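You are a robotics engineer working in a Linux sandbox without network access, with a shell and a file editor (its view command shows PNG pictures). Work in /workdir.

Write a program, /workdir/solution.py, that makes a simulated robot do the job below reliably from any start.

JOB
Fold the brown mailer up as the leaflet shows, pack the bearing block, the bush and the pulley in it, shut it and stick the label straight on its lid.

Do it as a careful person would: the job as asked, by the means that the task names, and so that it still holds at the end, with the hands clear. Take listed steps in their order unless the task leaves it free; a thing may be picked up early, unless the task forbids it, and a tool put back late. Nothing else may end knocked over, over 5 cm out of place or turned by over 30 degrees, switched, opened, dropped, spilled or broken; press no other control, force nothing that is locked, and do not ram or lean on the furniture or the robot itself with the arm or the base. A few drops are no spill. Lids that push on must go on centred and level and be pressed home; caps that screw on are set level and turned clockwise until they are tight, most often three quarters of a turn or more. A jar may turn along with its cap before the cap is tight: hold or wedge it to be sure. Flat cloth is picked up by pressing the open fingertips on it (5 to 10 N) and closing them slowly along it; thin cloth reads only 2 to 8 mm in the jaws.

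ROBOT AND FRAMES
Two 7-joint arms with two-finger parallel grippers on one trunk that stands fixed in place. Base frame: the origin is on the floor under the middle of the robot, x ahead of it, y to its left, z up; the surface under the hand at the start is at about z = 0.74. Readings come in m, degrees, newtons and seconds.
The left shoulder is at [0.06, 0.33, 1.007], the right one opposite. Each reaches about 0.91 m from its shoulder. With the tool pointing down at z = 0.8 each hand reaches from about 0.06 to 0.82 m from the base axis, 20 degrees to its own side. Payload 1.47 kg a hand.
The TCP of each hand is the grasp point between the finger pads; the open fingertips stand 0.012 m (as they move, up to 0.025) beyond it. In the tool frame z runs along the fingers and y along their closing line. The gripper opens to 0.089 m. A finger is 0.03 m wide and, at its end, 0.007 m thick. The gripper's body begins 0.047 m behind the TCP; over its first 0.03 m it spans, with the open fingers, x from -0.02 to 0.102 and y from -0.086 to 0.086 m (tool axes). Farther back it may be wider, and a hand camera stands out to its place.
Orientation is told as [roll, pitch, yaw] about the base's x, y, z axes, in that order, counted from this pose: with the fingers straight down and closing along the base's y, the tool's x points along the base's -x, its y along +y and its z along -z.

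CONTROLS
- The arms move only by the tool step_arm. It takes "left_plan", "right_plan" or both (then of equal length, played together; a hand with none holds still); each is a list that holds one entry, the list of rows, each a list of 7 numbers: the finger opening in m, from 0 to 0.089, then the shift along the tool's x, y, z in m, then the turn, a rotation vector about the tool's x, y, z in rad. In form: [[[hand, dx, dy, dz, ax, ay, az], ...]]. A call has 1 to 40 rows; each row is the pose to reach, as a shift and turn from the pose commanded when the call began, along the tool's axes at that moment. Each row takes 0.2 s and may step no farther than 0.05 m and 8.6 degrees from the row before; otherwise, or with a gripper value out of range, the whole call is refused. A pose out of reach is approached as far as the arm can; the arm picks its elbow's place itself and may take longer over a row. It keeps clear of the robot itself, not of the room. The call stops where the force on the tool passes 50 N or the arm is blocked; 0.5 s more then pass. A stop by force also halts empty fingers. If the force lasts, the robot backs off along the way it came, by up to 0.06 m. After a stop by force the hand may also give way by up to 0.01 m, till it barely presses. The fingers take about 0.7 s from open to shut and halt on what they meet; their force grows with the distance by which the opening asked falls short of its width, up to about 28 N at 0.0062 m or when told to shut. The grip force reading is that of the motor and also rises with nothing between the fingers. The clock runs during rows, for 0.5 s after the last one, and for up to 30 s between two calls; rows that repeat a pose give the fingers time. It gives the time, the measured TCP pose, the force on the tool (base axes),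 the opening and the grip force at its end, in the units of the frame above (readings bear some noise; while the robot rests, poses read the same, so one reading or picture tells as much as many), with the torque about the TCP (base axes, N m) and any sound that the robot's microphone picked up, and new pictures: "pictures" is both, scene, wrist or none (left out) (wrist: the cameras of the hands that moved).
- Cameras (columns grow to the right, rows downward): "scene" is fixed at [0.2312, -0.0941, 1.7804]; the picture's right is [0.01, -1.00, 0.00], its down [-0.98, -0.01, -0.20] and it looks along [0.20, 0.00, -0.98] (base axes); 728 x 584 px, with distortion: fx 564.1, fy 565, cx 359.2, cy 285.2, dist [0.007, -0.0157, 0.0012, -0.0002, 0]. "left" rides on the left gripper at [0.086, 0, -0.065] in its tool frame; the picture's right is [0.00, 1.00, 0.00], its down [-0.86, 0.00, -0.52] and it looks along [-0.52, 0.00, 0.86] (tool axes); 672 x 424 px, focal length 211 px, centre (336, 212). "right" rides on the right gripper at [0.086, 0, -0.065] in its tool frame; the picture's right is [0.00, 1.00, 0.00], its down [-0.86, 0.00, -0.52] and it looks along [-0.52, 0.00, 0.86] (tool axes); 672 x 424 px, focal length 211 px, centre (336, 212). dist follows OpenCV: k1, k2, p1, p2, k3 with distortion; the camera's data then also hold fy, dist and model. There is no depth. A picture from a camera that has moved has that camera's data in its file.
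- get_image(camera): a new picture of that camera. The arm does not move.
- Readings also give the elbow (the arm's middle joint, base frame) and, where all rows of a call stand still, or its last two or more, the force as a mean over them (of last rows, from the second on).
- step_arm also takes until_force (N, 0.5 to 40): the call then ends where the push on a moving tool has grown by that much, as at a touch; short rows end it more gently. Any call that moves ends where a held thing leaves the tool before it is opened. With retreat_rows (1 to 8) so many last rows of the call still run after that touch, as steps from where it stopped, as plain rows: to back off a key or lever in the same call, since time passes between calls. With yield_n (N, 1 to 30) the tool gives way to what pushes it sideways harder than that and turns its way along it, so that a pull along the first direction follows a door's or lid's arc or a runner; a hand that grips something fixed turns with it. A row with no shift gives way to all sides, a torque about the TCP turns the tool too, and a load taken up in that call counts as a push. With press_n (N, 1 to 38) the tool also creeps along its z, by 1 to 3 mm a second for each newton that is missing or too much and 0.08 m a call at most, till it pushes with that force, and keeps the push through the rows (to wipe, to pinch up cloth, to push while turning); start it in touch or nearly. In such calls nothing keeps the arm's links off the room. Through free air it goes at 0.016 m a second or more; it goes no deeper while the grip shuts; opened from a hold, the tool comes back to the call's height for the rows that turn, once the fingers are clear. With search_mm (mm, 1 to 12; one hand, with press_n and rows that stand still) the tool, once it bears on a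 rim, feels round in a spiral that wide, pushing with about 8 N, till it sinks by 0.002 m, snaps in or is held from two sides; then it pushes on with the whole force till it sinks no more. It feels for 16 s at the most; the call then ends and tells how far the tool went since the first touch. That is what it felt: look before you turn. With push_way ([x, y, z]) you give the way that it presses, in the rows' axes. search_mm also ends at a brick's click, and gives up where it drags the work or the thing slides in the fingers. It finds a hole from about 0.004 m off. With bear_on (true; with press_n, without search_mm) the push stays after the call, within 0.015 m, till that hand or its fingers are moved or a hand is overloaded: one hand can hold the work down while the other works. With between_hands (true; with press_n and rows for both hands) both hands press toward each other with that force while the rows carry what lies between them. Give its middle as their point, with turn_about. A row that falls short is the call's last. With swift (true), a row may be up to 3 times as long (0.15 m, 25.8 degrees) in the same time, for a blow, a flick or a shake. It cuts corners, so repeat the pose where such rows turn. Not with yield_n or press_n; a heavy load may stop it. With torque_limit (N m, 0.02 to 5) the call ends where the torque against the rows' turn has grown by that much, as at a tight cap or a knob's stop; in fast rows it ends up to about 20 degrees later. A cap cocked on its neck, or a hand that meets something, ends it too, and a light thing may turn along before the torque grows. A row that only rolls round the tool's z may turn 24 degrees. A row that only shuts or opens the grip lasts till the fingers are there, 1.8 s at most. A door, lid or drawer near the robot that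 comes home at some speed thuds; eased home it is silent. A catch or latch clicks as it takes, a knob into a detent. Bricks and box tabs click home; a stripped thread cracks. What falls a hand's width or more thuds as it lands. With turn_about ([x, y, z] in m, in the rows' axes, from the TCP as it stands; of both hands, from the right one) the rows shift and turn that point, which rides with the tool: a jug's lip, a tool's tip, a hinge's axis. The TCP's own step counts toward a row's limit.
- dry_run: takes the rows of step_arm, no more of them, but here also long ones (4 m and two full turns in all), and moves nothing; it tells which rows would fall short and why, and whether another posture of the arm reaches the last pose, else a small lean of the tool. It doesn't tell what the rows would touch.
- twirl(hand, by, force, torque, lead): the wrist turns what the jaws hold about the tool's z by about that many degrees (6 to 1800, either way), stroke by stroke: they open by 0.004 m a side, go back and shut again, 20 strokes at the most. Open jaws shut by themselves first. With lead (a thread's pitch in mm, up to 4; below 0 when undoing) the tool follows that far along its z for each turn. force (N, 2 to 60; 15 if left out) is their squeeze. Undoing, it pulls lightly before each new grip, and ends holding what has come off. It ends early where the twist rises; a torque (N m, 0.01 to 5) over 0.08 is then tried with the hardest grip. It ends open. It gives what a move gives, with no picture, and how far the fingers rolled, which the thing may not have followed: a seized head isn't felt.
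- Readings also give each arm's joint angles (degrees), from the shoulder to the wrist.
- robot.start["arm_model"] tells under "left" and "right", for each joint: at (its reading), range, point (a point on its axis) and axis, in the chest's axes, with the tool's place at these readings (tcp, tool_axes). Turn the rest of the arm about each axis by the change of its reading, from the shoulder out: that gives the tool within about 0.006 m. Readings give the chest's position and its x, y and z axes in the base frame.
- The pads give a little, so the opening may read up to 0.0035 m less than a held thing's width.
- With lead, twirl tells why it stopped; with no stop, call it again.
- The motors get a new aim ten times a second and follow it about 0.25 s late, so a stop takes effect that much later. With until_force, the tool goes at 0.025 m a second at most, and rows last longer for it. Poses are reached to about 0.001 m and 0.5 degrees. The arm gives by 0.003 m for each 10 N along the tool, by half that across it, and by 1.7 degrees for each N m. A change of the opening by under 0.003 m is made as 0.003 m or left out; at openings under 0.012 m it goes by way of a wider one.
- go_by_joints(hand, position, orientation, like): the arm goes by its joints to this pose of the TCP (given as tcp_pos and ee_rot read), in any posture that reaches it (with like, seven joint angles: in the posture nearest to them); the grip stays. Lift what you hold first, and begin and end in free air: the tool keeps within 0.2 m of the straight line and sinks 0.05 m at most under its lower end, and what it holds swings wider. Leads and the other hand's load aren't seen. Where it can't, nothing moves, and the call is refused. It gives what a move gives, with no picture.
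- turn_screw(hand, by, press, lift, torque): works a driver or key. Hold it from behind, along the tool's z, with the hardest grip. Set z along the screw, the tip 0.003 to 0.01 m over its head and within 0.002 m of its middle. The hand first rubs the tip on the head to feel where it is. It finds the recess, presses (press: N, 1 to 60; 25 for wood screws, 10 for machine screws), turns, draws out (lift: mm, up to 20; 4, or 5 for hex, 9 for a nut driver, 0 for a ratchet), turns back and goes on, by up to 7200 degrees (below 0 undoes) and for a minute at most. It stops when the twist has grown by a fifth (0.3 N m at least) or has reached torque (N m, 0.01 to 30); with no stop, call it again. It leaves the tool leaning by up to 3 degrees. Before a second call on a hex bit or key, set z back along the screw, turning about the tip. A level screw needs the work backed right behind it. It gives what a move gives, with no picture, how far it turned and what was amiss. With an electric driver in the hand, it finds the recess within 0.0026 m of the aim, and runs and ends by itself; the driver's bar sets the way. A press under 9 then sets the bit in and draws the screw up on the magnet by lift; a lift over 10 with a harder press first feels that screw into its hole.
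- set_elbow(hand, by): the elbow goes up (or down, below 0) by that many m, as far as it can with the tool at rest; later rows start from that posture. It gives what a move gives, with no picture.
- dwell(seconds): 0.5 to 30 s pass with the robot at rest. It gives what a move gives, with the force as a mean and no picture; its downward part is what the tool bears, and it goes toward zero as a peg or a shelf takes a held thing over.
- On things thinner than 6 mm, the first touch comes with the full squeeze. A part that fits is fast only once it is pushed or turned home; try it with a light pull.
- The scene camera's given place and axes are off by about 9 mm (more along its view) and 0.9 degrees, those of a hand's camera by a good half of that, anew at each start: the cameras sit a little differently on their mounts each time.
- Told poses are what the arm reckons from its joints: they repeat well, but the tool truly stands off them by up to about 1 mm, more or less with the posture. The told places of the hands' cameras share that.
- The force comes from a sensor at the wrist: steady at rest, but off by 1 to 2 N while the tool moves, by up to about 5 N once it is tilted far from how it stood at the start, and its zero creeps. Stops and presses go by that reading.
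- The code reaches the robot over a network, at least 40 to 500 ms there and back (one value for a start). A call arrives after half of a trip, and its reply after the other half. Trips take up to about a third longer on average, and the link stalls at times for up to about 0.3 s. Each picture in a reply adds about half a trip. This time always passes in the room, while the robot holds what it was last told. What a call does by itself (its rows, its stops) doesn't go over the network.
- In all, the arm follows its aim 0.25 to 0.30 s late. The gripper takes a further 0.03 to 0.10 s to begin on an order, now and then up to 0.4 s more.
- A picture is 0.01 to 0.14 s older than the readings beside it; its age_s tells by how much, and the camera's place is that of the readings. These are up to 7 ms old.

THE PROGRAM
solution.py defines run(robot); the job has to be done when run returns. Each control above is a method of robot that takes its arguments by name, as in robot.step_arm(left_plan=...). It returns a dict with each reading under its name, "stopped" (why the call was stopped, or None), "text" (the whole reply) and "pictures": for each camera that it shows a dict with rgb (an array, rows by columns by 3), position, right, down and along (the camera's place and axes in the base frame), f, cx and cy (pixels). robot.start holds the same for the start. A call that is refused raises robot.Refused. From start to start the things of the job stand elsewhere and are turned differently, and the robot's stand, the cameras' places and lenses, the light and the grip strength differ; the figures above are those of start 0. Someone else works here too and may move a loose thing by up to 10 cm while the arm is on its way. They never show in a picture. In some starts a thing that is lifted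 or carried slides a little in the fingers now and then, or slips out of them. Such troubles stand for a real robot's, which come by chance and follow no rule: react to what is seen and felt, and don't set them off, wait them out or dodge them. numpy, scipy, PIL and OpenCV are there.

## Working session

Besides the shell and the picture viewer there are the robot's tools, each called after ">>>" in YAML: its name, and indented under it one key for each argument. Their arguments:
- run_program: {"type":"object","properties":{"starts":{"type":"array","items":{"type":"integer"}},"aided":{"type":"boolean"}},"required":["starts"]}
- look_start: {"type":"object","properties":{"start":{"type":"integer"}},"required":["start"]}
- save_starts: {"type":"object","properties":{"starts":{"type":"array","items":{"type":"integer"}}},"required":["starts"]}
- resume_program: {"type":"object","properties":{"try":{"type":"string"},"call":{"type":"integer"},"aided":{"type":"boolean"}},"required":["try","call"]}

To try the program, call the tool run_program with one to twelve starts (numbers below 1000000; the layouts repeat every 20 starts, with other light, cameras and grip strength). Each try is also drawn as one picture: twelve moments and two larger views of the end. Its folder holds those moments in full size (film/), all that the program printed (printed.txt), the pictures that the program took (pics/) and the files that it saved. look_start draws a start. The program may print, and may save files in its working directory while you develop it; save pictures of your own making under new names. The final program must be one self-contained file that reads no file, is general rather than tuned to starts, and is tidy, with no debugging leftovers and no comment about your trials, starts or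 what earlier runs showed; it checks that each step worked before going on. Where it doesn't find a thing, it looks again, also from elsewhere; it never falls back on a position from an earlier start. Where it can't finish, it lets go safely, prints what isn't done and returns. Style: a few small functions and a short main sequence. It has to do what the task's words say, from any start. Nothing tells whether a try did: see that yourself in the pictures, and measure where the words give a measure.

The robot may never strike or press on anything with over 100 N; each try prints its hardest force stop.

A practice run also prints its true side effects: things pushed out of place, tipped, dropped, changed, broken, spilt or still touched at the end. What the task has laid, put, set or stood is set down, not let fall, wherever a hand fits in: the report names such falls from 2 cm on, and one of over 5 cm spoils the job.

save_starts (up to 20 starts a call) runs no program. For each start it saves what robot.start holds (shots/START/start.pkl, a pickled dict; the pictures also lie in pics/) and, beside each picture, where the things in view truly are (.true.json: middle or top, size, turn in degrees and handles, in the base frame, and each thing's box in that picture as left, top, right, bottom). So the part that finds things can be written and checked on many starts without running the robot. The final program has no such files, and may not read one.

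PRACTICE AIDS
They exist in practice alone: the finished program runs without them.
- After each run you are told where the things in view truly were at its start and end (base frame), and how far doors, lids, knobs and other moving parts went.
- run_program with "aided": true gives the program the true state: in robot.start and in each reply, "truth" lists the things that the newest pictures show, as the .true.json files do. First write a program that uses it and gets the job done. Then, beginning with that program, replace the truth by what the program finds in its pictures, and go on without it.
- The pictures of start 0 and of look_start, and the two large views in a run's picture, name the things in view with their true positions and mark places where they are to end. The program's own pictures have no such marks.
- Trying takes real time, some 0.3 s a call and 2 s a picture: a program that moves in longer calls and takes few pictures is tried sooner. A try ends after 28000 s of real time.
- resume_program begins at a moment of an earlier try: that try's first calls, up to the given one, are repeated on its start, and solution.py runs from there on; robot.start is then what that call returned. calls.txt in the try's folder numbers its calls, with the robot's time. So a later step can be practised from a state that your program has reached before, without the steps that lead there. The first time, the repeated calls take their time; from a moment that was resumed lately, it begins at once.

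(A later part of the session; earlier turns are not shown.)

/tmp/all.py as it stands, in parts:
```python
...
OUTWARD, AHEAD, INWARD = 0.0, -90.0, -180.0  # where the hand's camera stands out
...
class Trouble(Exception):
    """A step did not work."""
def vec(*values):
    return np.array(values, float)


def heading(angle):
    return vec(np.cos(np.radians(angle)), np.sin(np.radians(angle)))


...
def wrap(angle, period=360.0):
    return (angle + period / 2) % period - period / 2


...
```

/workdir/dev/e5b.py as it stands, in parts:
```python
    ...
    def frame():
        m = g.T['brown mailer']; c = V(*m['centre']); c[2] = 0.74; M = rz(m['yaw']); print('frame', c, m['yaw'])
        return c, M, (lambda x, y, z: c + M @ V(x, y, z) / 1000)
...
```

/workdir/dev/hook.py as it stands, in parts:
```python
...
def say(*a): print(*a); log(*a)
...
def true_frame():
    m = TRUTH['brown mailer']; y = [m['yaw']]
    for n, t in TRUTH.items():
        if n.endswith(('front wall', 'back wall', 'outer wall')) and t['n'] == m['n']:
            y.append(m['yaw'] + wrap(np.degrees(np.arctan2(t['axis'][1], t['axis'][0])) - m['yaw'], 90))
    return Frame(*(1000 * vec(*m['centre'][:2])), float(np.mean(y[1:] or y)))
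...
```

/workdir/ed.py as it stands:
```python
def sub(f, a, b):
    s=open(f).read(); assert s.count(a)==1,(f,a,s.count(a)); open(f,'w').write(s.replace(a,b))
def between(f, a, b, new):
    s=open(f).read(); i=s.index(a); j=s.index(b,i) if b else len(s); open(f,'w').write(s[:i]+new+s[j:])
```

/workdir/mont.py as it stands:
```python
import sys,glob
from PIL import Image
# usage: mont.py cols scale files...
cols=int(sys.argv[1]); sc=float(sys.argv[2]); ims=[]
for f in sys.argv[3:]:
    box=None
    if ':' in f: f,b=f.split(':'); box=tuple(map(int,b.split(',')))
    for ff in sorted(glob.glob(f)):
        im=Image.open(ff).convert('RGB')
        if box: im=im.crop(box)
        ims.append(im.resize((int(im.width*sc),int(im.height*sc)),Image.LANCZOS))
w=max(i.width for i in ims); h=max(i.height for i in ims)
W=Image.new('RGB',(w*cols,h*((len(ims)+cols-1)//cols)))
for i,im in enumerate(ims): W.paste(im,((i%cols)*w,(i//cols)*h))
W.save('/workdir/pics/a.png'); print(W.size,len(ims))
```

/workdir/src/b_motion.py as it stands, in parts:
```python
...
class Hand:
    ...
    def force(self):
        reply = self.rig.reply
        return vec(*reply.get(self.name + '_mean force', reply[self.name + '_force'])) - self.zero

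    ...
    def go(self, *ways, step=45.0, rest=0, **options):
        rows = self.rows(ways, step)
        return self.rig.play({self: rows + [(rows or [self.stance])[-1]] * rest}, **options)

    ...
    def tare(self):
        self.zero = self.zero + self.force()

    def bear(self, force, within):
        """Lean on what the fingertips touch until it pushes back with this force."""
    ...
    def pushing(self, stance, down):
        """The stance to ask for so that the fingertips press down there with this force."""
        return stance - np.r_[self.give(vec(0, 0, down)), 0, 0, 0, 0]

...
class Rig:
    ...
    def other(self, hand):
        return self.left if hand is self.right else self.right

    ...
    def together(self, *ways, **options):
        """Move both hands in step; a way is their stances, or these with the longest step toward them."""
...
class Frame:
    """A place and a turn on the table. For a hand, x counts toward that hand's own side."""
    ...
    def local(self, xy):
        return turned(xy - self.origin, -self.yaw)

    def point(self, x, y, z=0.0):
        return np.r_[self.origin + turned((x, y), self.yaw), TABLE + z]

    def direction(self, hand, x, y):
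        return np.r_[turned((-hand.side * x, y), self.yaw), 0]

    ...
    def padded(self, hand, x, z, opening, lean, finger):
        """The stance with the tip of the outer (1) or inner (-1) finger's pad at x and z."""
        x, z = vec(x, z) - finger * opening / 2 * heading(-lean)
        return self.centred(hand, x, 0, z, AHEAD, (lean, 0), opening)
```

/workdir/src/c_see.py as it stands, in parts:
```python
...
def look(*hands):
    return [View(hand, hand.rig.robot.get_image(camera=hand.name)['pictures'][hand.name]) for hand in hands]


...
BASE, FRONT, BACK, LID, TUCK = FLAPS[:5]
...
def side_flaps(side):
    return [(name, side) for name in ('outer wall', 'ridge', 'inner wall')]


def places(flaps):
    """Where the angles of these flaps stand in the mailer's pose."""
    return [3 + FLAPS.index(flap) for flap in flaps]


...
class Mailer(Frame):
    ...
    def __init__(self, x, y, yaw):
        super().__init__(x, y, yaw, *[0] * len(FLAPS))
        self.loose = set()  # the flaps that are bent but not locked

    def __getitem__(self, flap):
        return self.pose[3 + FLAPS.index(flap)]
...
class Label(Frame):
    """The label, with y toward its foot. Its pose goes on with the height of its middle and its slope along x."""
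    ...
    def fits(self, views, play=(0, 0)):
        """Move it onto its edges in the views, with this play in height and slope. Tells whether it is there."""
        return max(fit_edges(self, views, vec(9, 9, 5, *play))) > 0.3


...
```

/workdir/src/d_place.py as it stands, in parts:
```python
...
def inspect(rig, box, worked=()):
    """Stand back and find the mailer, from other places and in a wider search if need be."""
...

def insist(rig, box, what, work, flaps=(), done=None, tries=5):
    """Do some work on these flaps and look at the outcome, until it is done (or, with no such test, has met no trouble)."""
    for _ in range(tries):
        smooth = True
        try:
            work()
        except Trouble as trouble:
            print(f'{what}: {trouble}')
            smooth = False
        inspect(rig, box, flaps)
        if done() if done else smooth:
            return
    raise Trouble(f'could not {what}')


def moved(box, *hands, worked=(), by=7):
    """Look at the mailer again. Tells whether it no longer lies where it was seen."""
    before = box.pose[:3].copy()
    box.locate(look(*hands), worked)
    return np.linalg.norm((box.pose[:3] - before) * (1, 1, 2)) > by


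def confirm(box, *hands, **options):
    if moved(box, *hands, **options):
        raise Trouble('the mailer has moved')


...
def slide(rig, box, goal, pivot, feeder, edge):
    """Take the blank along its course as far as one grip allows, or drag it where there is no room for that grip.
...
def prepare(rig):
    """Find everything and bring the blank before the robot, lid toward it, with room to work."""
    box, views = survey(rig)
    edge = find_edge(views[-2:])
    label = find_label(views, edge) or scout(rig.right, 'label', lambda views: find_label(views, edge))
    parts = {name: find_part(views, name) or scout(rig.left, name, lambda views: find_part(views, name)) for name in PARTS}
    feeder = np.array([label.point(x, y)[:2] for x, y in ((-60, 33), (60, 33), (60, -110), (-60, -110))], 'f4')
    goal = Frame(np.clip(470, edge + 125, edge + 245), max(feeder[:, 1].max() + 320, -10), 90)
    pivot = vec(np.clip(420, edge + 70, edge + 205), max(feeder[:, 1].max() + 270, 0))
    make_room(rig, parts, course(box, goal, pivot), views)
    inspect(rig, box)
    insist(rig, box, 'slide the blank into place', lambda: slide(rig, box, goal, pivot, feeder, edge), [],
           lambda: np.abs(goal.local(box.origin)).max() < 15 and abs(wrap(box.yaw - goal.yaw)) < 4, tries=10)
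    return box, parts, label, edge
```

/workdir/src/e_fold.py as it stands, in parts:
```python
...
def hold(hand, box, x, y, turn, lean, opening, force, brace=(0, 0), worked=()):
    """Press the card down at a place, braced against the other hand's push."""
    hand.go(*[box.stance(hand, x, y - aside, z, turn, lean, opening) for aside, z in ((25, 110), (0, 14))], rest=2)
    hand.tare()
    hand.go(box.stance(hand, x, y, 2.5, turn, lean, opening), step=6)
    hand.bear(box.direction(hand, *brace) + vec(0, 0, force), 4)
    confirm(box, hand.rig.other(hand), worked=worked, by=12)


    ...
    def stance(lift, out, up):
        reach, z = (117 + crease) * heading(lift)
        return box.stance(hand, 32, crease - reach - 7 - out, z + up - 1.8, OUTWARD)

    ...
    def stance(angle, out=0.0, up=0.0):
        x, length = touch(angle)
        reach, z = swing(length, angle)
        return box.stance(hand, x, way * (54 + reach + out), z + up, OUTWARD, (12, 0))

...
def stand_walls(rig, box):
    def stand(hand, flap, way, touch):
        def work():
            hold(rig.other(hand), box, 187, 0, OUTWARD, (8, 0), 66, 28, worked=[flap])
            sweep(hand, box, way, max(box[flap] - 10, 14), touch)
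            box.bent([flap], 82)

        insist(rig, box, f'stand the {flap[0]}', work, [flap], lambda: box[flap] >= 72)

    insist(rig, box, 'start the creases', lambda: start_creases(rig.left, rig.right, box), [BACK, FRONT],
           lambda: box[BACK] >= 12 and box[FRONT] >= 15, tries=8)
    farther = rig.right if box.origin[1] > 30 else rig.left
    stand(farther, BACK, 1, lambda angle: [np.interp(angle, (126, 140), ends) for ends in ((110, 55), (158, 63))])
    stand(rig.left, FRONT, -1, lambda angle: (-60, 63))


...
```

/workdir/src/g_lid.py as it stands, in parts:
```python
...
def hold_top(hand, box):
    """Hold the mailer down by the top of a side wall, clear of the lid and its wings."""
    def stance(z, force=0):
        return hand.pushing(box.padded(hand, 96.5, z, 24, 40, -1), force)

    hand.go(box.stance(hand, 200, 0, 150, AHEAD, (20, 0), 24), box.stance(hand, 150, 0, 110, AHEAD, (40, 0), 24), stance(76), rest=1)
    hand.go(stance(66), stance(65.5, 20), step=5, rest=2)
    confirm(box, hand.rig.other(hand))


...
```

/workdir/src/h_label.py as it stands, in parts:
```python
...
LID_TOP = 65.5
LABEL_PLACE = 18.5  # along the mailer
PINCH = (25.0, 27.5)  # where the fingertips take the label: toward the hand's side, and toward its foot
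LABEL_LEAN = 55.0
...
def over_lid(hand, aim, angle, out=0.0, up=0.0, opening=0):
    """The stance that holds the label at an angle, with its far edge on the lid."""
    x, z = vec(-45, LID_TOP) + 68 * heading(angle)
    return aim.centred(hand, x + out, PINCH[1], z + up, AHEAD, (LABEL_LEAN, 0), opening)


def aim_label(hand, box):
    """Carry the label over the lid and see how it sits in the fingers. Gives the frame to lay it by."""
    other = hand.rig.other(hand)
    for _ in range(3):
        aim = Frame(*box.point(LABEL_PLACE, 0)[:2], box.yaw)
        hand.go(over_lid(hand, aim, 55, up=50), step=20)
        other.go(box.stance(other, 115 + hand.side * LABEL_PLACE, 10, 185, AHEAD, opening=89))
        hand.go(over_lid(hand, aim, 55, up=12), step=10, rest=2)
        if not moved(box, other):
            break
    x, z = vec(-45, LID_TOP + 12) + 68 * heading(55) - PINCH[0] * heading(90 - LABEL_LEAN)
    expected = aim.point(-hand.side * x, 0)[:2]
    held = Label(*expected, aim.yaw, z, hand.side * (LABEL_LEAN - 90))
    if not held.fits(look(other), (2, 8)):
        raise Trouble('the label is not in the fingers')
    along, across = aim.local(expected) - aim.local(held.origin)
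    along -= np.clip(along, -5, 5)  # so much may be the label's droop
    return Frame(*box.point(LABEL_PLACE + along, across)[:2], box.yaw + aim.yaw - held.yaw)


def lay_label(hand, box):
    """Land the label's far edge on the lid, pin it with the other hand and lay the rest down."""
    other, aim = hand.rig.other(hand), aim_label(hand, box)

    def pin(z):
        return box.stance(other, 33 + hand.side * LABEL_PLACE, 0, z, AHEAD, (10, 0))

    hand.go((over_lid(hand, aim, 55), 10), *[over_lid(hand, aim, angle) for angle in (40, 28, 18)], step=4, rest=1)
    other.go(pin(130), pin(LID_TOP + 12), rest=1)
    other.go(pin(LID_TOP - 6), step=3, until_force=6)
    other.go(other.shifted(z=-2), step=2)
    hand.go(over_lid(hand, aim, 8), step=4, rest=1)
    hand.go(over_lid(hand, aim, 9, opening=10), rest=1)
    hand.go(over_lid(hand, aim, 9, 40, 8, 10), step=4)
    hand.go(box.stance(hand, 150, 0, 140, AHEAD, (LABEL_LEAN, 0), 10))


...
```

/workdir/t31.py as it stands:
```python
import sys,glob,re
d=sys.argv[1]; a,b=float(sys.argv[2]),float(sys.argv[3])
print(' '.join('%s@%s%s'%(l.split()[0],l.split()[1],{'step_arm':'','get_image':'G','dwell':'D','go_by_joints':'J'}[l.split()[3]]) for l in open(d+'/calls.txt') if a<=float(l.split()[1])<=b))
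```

>>> resume_program:
  try: "143_start69"
  call: 114
  aided: true

```text
start 69: the program ran to its end; ended at 393 s after 83 calls; force stops 0; side effects: ship box front is still touched; ship box left inner is still touched; picture: runs/150_start69/film.png
truly, at the start (base frame, m): brown mailer middle [0.481, -0.018, 0.741], turned 7.0 degrees; bearing block middle [0.335, 0.265, 0.748], turned -49.0 degrees; brown mailer inside top [0.48, -0.014, 0.743], turned 7.0 degrees; bush middle [0.349, 0.419, 0.748], turned -90.0 degrees; pulley middle [0.576, 0.288, 0.748], turned -41.0 degrees; label middle [0.31, -0.226, 0.815], turned -118.0 degrees; brown mailer front wall middle [0.491, -0.102, 0.741], turned to 0.0 degrees (shut 90.0, open 0.0); brown mailer left front ear middle [0.373, -0.115, 0.741], turned to -0.0 degrees (shut 90.0, open 0.0); brown mailer left outer wall middle [0.352, -0.033, 0.741], turned to -0.0 degrees (shut 90.0, open 0.0); label feeder middle [0.354, -0.25, 0.777], turned -118.0 degrees; brown mailer left wall top middle [0.317, -0.037, 0.741], turned to 0.0 degrees (shut 90.0, open 0.0); brown mailer tuck flap middle [0.451, 0.23, 0.741], turned to -0.0 degrees (shut 90.0, open 0.0); brown mailer right front ear middle [0.609, -0.087, 0.741], turned to -0.0 degrees (shut 90.0, open 0.0); brown mailer back wall middle [0.47, 0.067, 0.741], turned to -0.0 degrees (shut 90.0, open 0.0); brown mailer left back ear middle [0.353, 0.052, 0.741], turned to 0.0 degrees (shut 90.0, open 0.0); brown mailer right outer wall middle [0.61, -0.002, 0.741], turned to -0.0 degrees (shut 90.0, open 0.0)
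truly, at the end (base frame, m): brown mailer middle [0.441, 0.157, 0.741], turned 95.0 degrees; brown mailer inside top [0.437, 0.156, 0.743], turned 95.0 degrees; bush middle [0.409, 0.51, 0.748], turned -60.0 degrees; pulley middle [0.584, 0.509, 0.748], turned -43.0 degrees; label middle [0.31, -0.226, 0.815], turned -118.0 degrees; brown mailer left inner wall middle [0.459, -0.041, 0.741], turned to 0.4 degrees (shut 90.0, open 0.0); brown mailer left wall top middle [0.456, -0.007, 0.741], turned to -0.4 degrees (shut 90.0, open 0.0); brown mailer left outer wall middle [0.453, 0.027, 0.741], turned to 0.0 degrees (shut 90.0, open 0.0); brown mailer front wall middle [0.472, 0.16, 0.763], turned to 136.8 degrees (shut 90.0, open 0.0); brown mailer left front ear middle [0.484, 0.042, 0.763], turned to -2.9 degrees (shut 90.0, open 0.0); brown mailer left back ear middle [0.391, 0.033, 0.771], turned to -9.4 degrees (shut 90.0, open 0.0); brown mailer back wall middle [0.384, 0.151, 0.773], turned to 84.2 degrees (shut 90.0, open 0.0); brown mailer left lid wing middle [0.387, 0.041, 0.857], turned to 1.3 degrees (shut 90.0, open 0.0); brown mailer lid middle [0.376, 0.151, 0.856], turned to 1.0 degrees (shut 90.0, open 0.0); brown mailer right front ear middle [0.462, 0.278, 0.763], turned to -2.9 degrees (shut 90.0, open 0.0); brown mailer tuck flap middle [0.369, 0.15, 0.936], turned to -0.0 degrees (shut 90.0, open 0.0)
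truly, parts that move: brown mailer front wall turns from 90 (shut) to 0 (open) degrees: 0 at the start, 0 to 136.8 on the way, 136.8 at the end; brown mailer left front ear turns from 90 (shut) to 0 (open) degrees: -0 at the start, -2.9 to -0 on the way, -2.9 at the end; brown mailer left outer wall turns from 90 (shut) to 0 (open) degrees: -0 at the start, -5.4 to -0 on the way, 0 at the end; brown mailer left wall top turns from 90 (shut) to 0 (open) degrees: 0 at the start, -0.4 to 3 on the way, -0.4 at the end; brown mailer tuck flap turns from 90 (shut) to 0 (open) degrees: -0 at the start, -0 to -0 on the way, -0 at the end; brown mailer right front ear turns from 90 (shut) to 0 (open) degrees: -0 at the start, -2.9 to -0 on the way, -2.9 at the end; brown mailer back wall turns from 90 (shut) to 0 (open) degrees: -0 at the start, -0 to 84.3 on the way, 84.2 at the end; brown mailer left back ear turns from 90 (shut) to 0 (open) degrees: 0 at the start, -9.6 to 0 on the way, -9.4 at the end
   1 begin fw=31.9 bw=86.1 beR=-9.6 beL=-9.6 box [458. 160.  94.] clicks 0
80 14 8: F13 op81.6 z4.4 tq -0.01 | -0.23 -0.30 0.19 -0.19 F12 op81.6 z3.8
80 17 8: F17 op82.4 z4.2 tq -0.04 | -0.29 -0.31 0.30 -0.07 F14 op81.6 z3.6
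80 20 8: F19 op81.9 z4.0 tq -0.06 | -0.36 -0.32 0.34 -0.14 F15 op82.4 z3.2
80 23 8: F23 op82.4 z3.9 tq -0.05 | -0.45 -0.32 0.33 -0.08 F18 op82.7 z2.6
84 17 8: F17 op86.8 z3.5 tq -0.02 | -0.33 -0.38 0.20 -0.37 F15 op86.8 z2.5
   54 end fw=31.0 bw=85.2 beR=-9.5 beL=-9.5 box [453.  157.   92.3] clicks 0
in F [-0.3  0.1  0.2] [-1.1 -0.3 16.8] F17 op81.9 z4.1 [-0.17, -0.02, -0.04]    61  fw=32.0 bw=84.3 beR=-9.5 box [453.  156.   92.3] clicks 0
31 F [-0.2 -0.1  0.1] [-0.9  0.2 16.8] F17 op81.9 z4.1 [-0.19, 0.01, -0.04]    63  fw=32.0 bw=84.3 beR=-9.5 box [453.  156.   92.3] clicks 0
49 F [2.4 0.4 0.3] [-1.1 -0.4 16.7] F17 op81.9 z4.1 [-0.16, -0.02, -0.03]    65  fw=47.6 bw=84.3 beR=-9.5 box [453.  156.   92.3] clicks 0
58 F [ 2.4  0.3 -0.5] [-1.1 -0.2 16.8] F17 op81.9 z4.1 [-0.17, -0.03, 0.08]    67  fw=56.9 bw=84.3 beR=-9.5 box [452.  156.   92.9] clicks 0
67 F [ 2.4 -0.3 -1.4] [-0.9 -0.7 16.8] F17 op81.9 z4.1 [-0.16, -0.02, 0.19]    69  fw=65.2 bw=84.3 beR=-9.5 box [451.  156.   92.9] clicks 0
80 F [ 2.8 -0.5 -1.4] [-0.9 -0.2 16.9] F17 op81.9 z4.0 [-0.21, -0.04, 0.28]    71  fw=77.6 bw=84.3 beR=-9.5 box [450.  156.   93.4] clicks 0
95 F [ 3.7 -0.1 -1.1] [-1.1 -0.4 17. ] F17 op81.9 z4.3 [-0.16, -0.03, 0.29]    73  fw=91.5 bw=84.3 beR=-9.5 box [449.  156.   93.4] clicks 0
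110 F [ 4.   0.5 -0.9] [-1.4  0.2 16.9] F17 op81.9 z4.3 [-0.17, -0.02, 0.3]    75  fw=103.9 bw=84.3 beR=-9.5 box [445.  156.   94.6] clicks 0
126 F [ 3.9  0.6 -0.7] [-1.6  0.3 16.8] F17 op81.9 z3.9 [-0.18, 0.02, 0.29]    77  fw=116.8 bw=84.2 beR=-9.5 box [441.  157.   95.1] clicks 0
140 F [ 3.6  1.7 -0.1] [-1.6  0.1 17. ] F17 op82.4 z4.1 [-0.18, 0.04, 0.29]    79  fw=126.9 bw=84.2 beR=-9.5 box [441.  157.   95.1] clicks 0
153 F [1.9 1.6 6.5] [-1.6  0.1 16.8] F17 op81.9 z3.9 [-0.16, 0.04, 0.27]    81  fw=135.7 bw=84.2 beR=-9.5 box [441.  157.   95.1] clicks 0
dwelt F [2.  1.4 5.5] [-1.7  0.3 16.8] F17 op81.9 z3.9 [-0.17, 0.04, 0.17]    83  fw=136.8 bw=84.2 beR=-9.4 box [441.  157.   95.1] clicks 0
```

```bash
cd /workdir; P=runs/143_start64/pics; python3 mont.py 3 0.75 $P/524_*.png $P/527_*.png $P/535_*.png $P/536_*.png $P/539_*.png $P/540_*.png; python3 t31.py runs/143_start64 1160 1260
```

```text
(1512, 636) 6
469@1164.6 470@1164.9G 471@1168.8 472@1172.7 473@1173.0G 474@1175.4 475@1177.6 476@1178.8 477@1182.0 478@1186.9 479@1190.3 480@1192.3 481@1192.6G 482@1193.5G 483@1199.7 484@1199.9G 485@1200.4G 486@1201.4G 487@1201.8G 488@1206.0 489@1206.4G 490@1210.2 491@1214.4 492@1214.7G 493@1219.0 494@1219.3G 495@1219.7G 496@1220.8G 497@1221.2G 498@1225.4 499@1225.7G 500@1228.1 501@1228.4G 502@1230.8 503@1231.1G 504@1234.3 505@1238.6 506@1238.9G 507@1243.2 508@1243.6G 509@1244.0G 510@1245.0G 511@1245.5G 512@1249.7 513@1250.0G 514@1252.5 515@1253.0G 516@1255.4 517@1255.8G 518@1259.0
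```

View /workdir/pics/a.png

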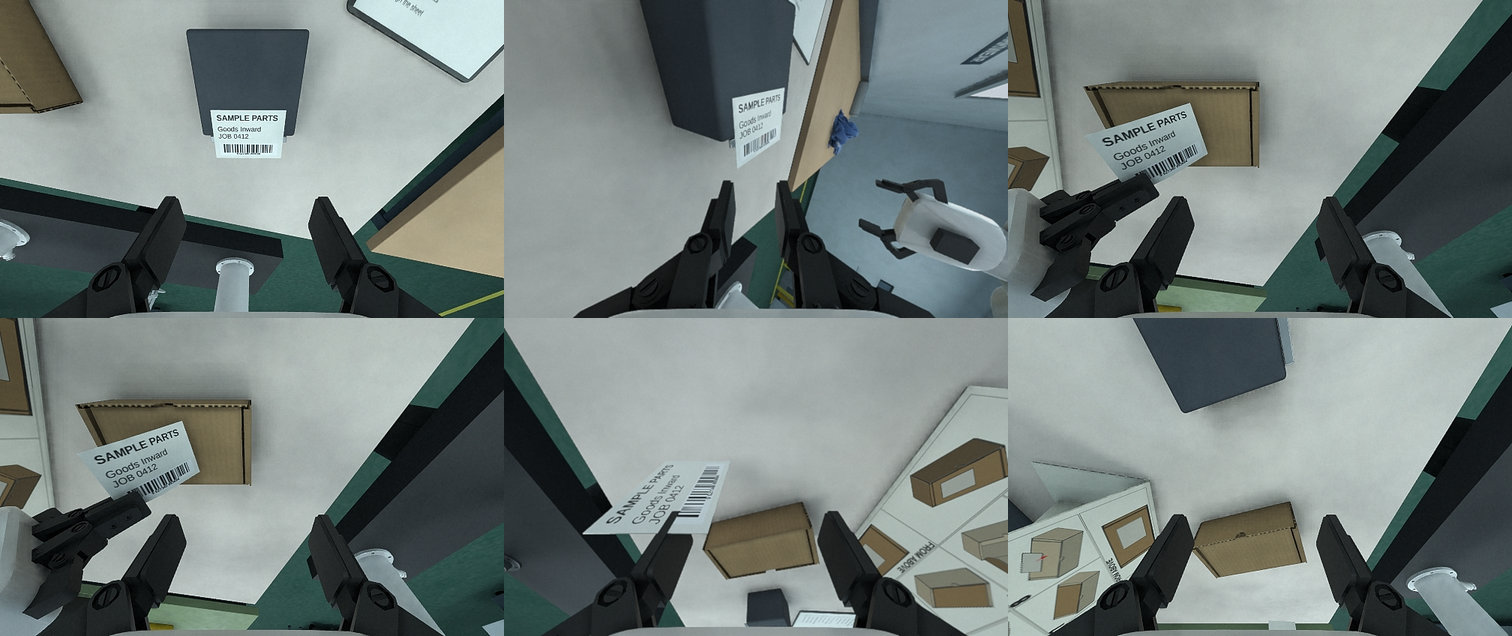

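```bash
cd /workdir; python3 t31.py runs/143_start64 300 720; cat ed.py; cat dev/x206.py
```

```text
121@300.3 122@300.6G 123@301.0G 124@306.1 125@307.3 126@310.1 127@311.7 128@312.0G 129@319.6 130@322.1 131@327.1 132@329.6 133@330.8 134@332.4 135@333.8 136@337.6 137@337.9G 138@338.4G 139@343.4 140@344.6 141@346.8 142@348.4 143@348.6G 144@356.2 145@358.8 146@363.9 147@367.2 148@368.4 149@369.9 150@372.1 151@375.9 152@376.2G 153@376.7G 154@379.8 155@380.2G 156@382.4 157@383.9 158@385.8 159@387.2 160@388.7 161@390.1 162@391.5 163@394.7 164@396.9 165@398.2 166@401.0 167@402.6 168@402.9G 169@406.7 170@408.7 171@410.5 172@411.9 173@413.4 174@414.8 175@416.2 176@418.6 177@419.8 178@420.8 179@422.6 180@429.0 181@433.8 182@436.8 183@439.4 184@441.6 185@443.6 186@445.0 187@448.5 188@450.1J 189@451.4J 190@451.7G 191@452.2G 192@455.3 193@455.7G 194@457.9 195@459.3 196@460.7 197@462.2 198@464.1 199@465.6 200@467.2 201@470.6 202@472.8 203@474.0 204@477.3 205@479.0 206@479.3G 207@484.2 208@490.1 209@493.7 210@496.2 211@499.2 212@500.8 213@503.0 214@506.8 215@513.1 216@516.0 217@518.7 218@520.3 219@522.0 220@523.6 221@527.2 222@527.5G 223@527.9G 224@533.7 225@535.5 226@535.8G 227@539.7 228@541.8 229@543.6 230@545.4 231@546.8 232@548.2 233@549.6 234@552.0 235@553.2 236@555.2 237@557.0 238@563.5 239@568.3 240@570.8 241@574.2 242@577.1 243@579.8 244@581.4 245@583.0 246@588.0 247@593.8 248@596.2 249@597.9 250@602.7 251@608.6 252@611.0 253@612.8 254@617.8 255@624.2 256@626.7 257@628.3 258@633.2 259@639.0 260@641.4 261@642.9 262@647.7 263@653.4 264@655.9 265@657.5 266@662.3 267@668.7 268@671.6 269@673.2 270@675.3 271@678.9 272@679.2G 273@679.6G 274@685.3 275@687.1 276@687.4G 277@691.2 278@693.3 279@695.1 280@696.7 281@698.2 282@699.6 283@702.0 284@703.2 285@704.4 286@706.2 287@712.6 288@717.5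 289@719.9
def sub(f, a, b):
    s=open(f).read(); assert s.count(a)==1,(f,a,s.count(a)); open(f,'w').write(s.replace(a,b))
def between(f, a, b, new):
    s=open(f).read(); i=s.index(a); j=s.index(b,i) if b else len(s); open(f,'w').write(s[:i]+new+s[j:])
def pack(rig, box, parts):
    raise Trouble('enough')
```

```bash
cd /workdir; cp -r src old/src10 2>/dev/null; python3 - <<'E'
from ed import *
sub('src/e_fold.py', "hand.bear(box.direction(hand, *brace) + vec(0, 0, force), 4)", "hand.bear(box.direction(hand, *brace) + vec(0, 0, force), max(2, force / 2 - 10))")
sub('src/e_fold.py', """    def stand(hand, flap, way, touch):
        def work():
            hold(rig.other(hand), box, 187, 0, OUTWARD, (8, 0), 66, 28, worked=[flap])
""", """    def stand(hand, flap, way, held_at, touch):
        def work():  # spread fingers keep the blank from turning, but their tips curl in under a harder push
            hold(rig.other(hand), box, held_at, 0, OUTWARD, (8, 0), 80, 18, worked=[flap])
""")
sub('src/e_fold.py', "stand(farther, BACK, 1, lambda angle: [np.interp(angle, (126, 140), ends) for ends in ((110, 55), (158, 63))])", "stand(farther, BACK, 1, 187, lambda angle: [np.interp(angle, (126, 140), ends) for ends in ((110, 30), (158, 63))])")
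sub('src/e_fold.py', "stand(rig.left, FRONT, -1, lambda angle: (-60, 63))", "stand(rig.left, FRONT, -1, 172, lambda angle: (-68, 63))")
sub('src/g_lid.py', "box.padded(hand, 96.5, z, 24, 40, -1)", "box.padded(hand, 94.5, z, 24, 40, -1)")
sub('src/g_lid.py', """    hand.go(stance(66), stance(65.5, 20), step=5, rest=2)
""", """    hand.tare()
    hand.go(stance(66), stance(65.5, 20), step=5, rest=2)
    if hand.force()[2] < 9:
        raise Trouble('the fingertip missed the side wall')
""")
between('src/h_label.py', "    for _ in range(3):\n        aim = Frame", "def lay_label", '''    x, z = vec(-45, LID_TOP + 12) + 68 * heading(55) - PINCH[0] * heading(90 - LABEL_LEAN)
    for viewpoint in (10, -10, 25, 10):
        aim = Frame(*box.point(LABEL_PLACE, 0)[:2], box.yaw)
        hand.go(over_lid(hand, aim, 55, up=50), step=20)
        other.go(box.stance(other, 115 + hand.side * LABEL_PLACE, viewpoint, 185, AHEAD, opening=89))
        hand.go(over_lid(hand, aim, 55, up=12), step=10, rest=2)
        expected = aim.point(-hand.side * x, 0)[:2]
        held = Label(*expected, aim.yaw, z, hand.side * (LABEL_LEAN - 90))
        if not moved(box, other) and held.fits(look(other), (2, 8)):
            along, across = aim.local(expected) - aim.local(held.origin)
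            along -= np.clip(along, -5, 5)  # so much may be the label's droop
            return Frame(*box.point(LABEL_PLACE + along, across)[:2], box.yaw + aim.yaw - held.yaw)
    raise Trouble('the label is not in the fingers')


''')
sub('src/c_see.py', """        self.loose = set()  # the flaps that are bent but not locked
""", """        self.loose = set()  # the flaps that are bent but not locked
        self.home = None  # the frame in which it is worked on
""")
sub('src/d_place.py', '''def insist(rig, box, what, work, flaps=(), done=None, tries=5):
    """Do some work on these flaps and look at the outcome, until it is done (or, with no such test, has met no trouble)."""
    for _ in range(tries):
        smooth = True
        try:
            work()
''', '''def bring_home(rig, box):
    """Slide the mailer back to its place with both hands: on its flat side flaps, or against its finished side walls."""
    sides = np.concatenate([box.pose[places(side_flaps(hand.side))] for hand in rig.hands])
    flat = sides.max() < 8

    def stances(frame, z=0, force=0):
        if flat:
            return {hand: hand.pushing(frame.stance(hand, 187, 0, 2.5 + z, OUTWARD, (8, 0), 10), force) for hand in rig.hands}
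        return {hand: frame.stance(hand, 104.5 + 0.7 * (z - force), -10, 14 + z, AHEAD, (50, 0)) for hand in rig.hands}

    if flat or sides.min() == 90:
        way = np.r_[box.home.origin - box.origin, wrap(box.home.yaw - box.yaw)]
        rig.together(stances(box, 110), stances(box, 14))
        confirm(box, *rig.hands)
        rig.together((stances(box), 8), (stances(box, 0, 8), 4),
                     *[(stances(Frame(*box.pose[:3] + share * way), 0, 8), 10) for share in np.linspace(0, 1, 13)],
                     (stances(box.home, 14), 8), stances(box.home, 110))
        box.pose[:3] += way
        inspect(rig, box)


def insist(rig, box, what, work, flaps=(), done=None, tries=5):
    """Do some work on these flaps and look at the outcome, until it is done (or, with no such test, has met no trouble)."""
    for attempt in range(tries):
        smooth = True
        try:
            if box.home and attempt < 3 and not box.lies_at(box.home, 35, 10):
                bring_home(rig, box)
            work()
''')
sub('src/d_place.py', """    insist(rig, box, 'slide the blank into place', lambda: slide(rig, box, goal, pivot, feeder, edge), [],
           lambda: np.abs(goal.local(box.origin)).max() < 15 and abs(wrap(box.yaw - goal.yaw)) < 4, tries=10)
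""", """    insist(rig, box, 'slide the blank into place', lambda: slide(rig, box, goal, pivot, feeder, edge), [],
           lambda: box.lies_at(goal, 15, 4), tries=10)
    box.home = goal
""")
sub('src/b_motion.py', """    def direction(self, hand, x, y):
""", """    def lies_at(self, frame, distance, angle):
        return np.abs(frame.local(self.origin)).max() < distance and abs(wrap(self.yaw - frame.yaw)) < angle

    def direction(self, hand, x, y):
""")
E
cat > dev/x215.py <<'E'
def fold_ears(rig, box, hand):
    home = box.home
    for pose in ((-45, -10, 24), (40, 15, -24)):
        box.home = Frame(*(home.pose + pose))
        for goal in (box.home, home):
            box.home = goal; before = true_frame().pose
            try: bring_home(rig, box)
            except Trouble as t: say(t); inspect(rig, box)
            say('home', before, '->', true_frame().pose, 'wanted', goal.pose)
    raise Trouble('enough')
E
./mk2.sh dev/x215.py
```

```text
ok
23:49:30
```

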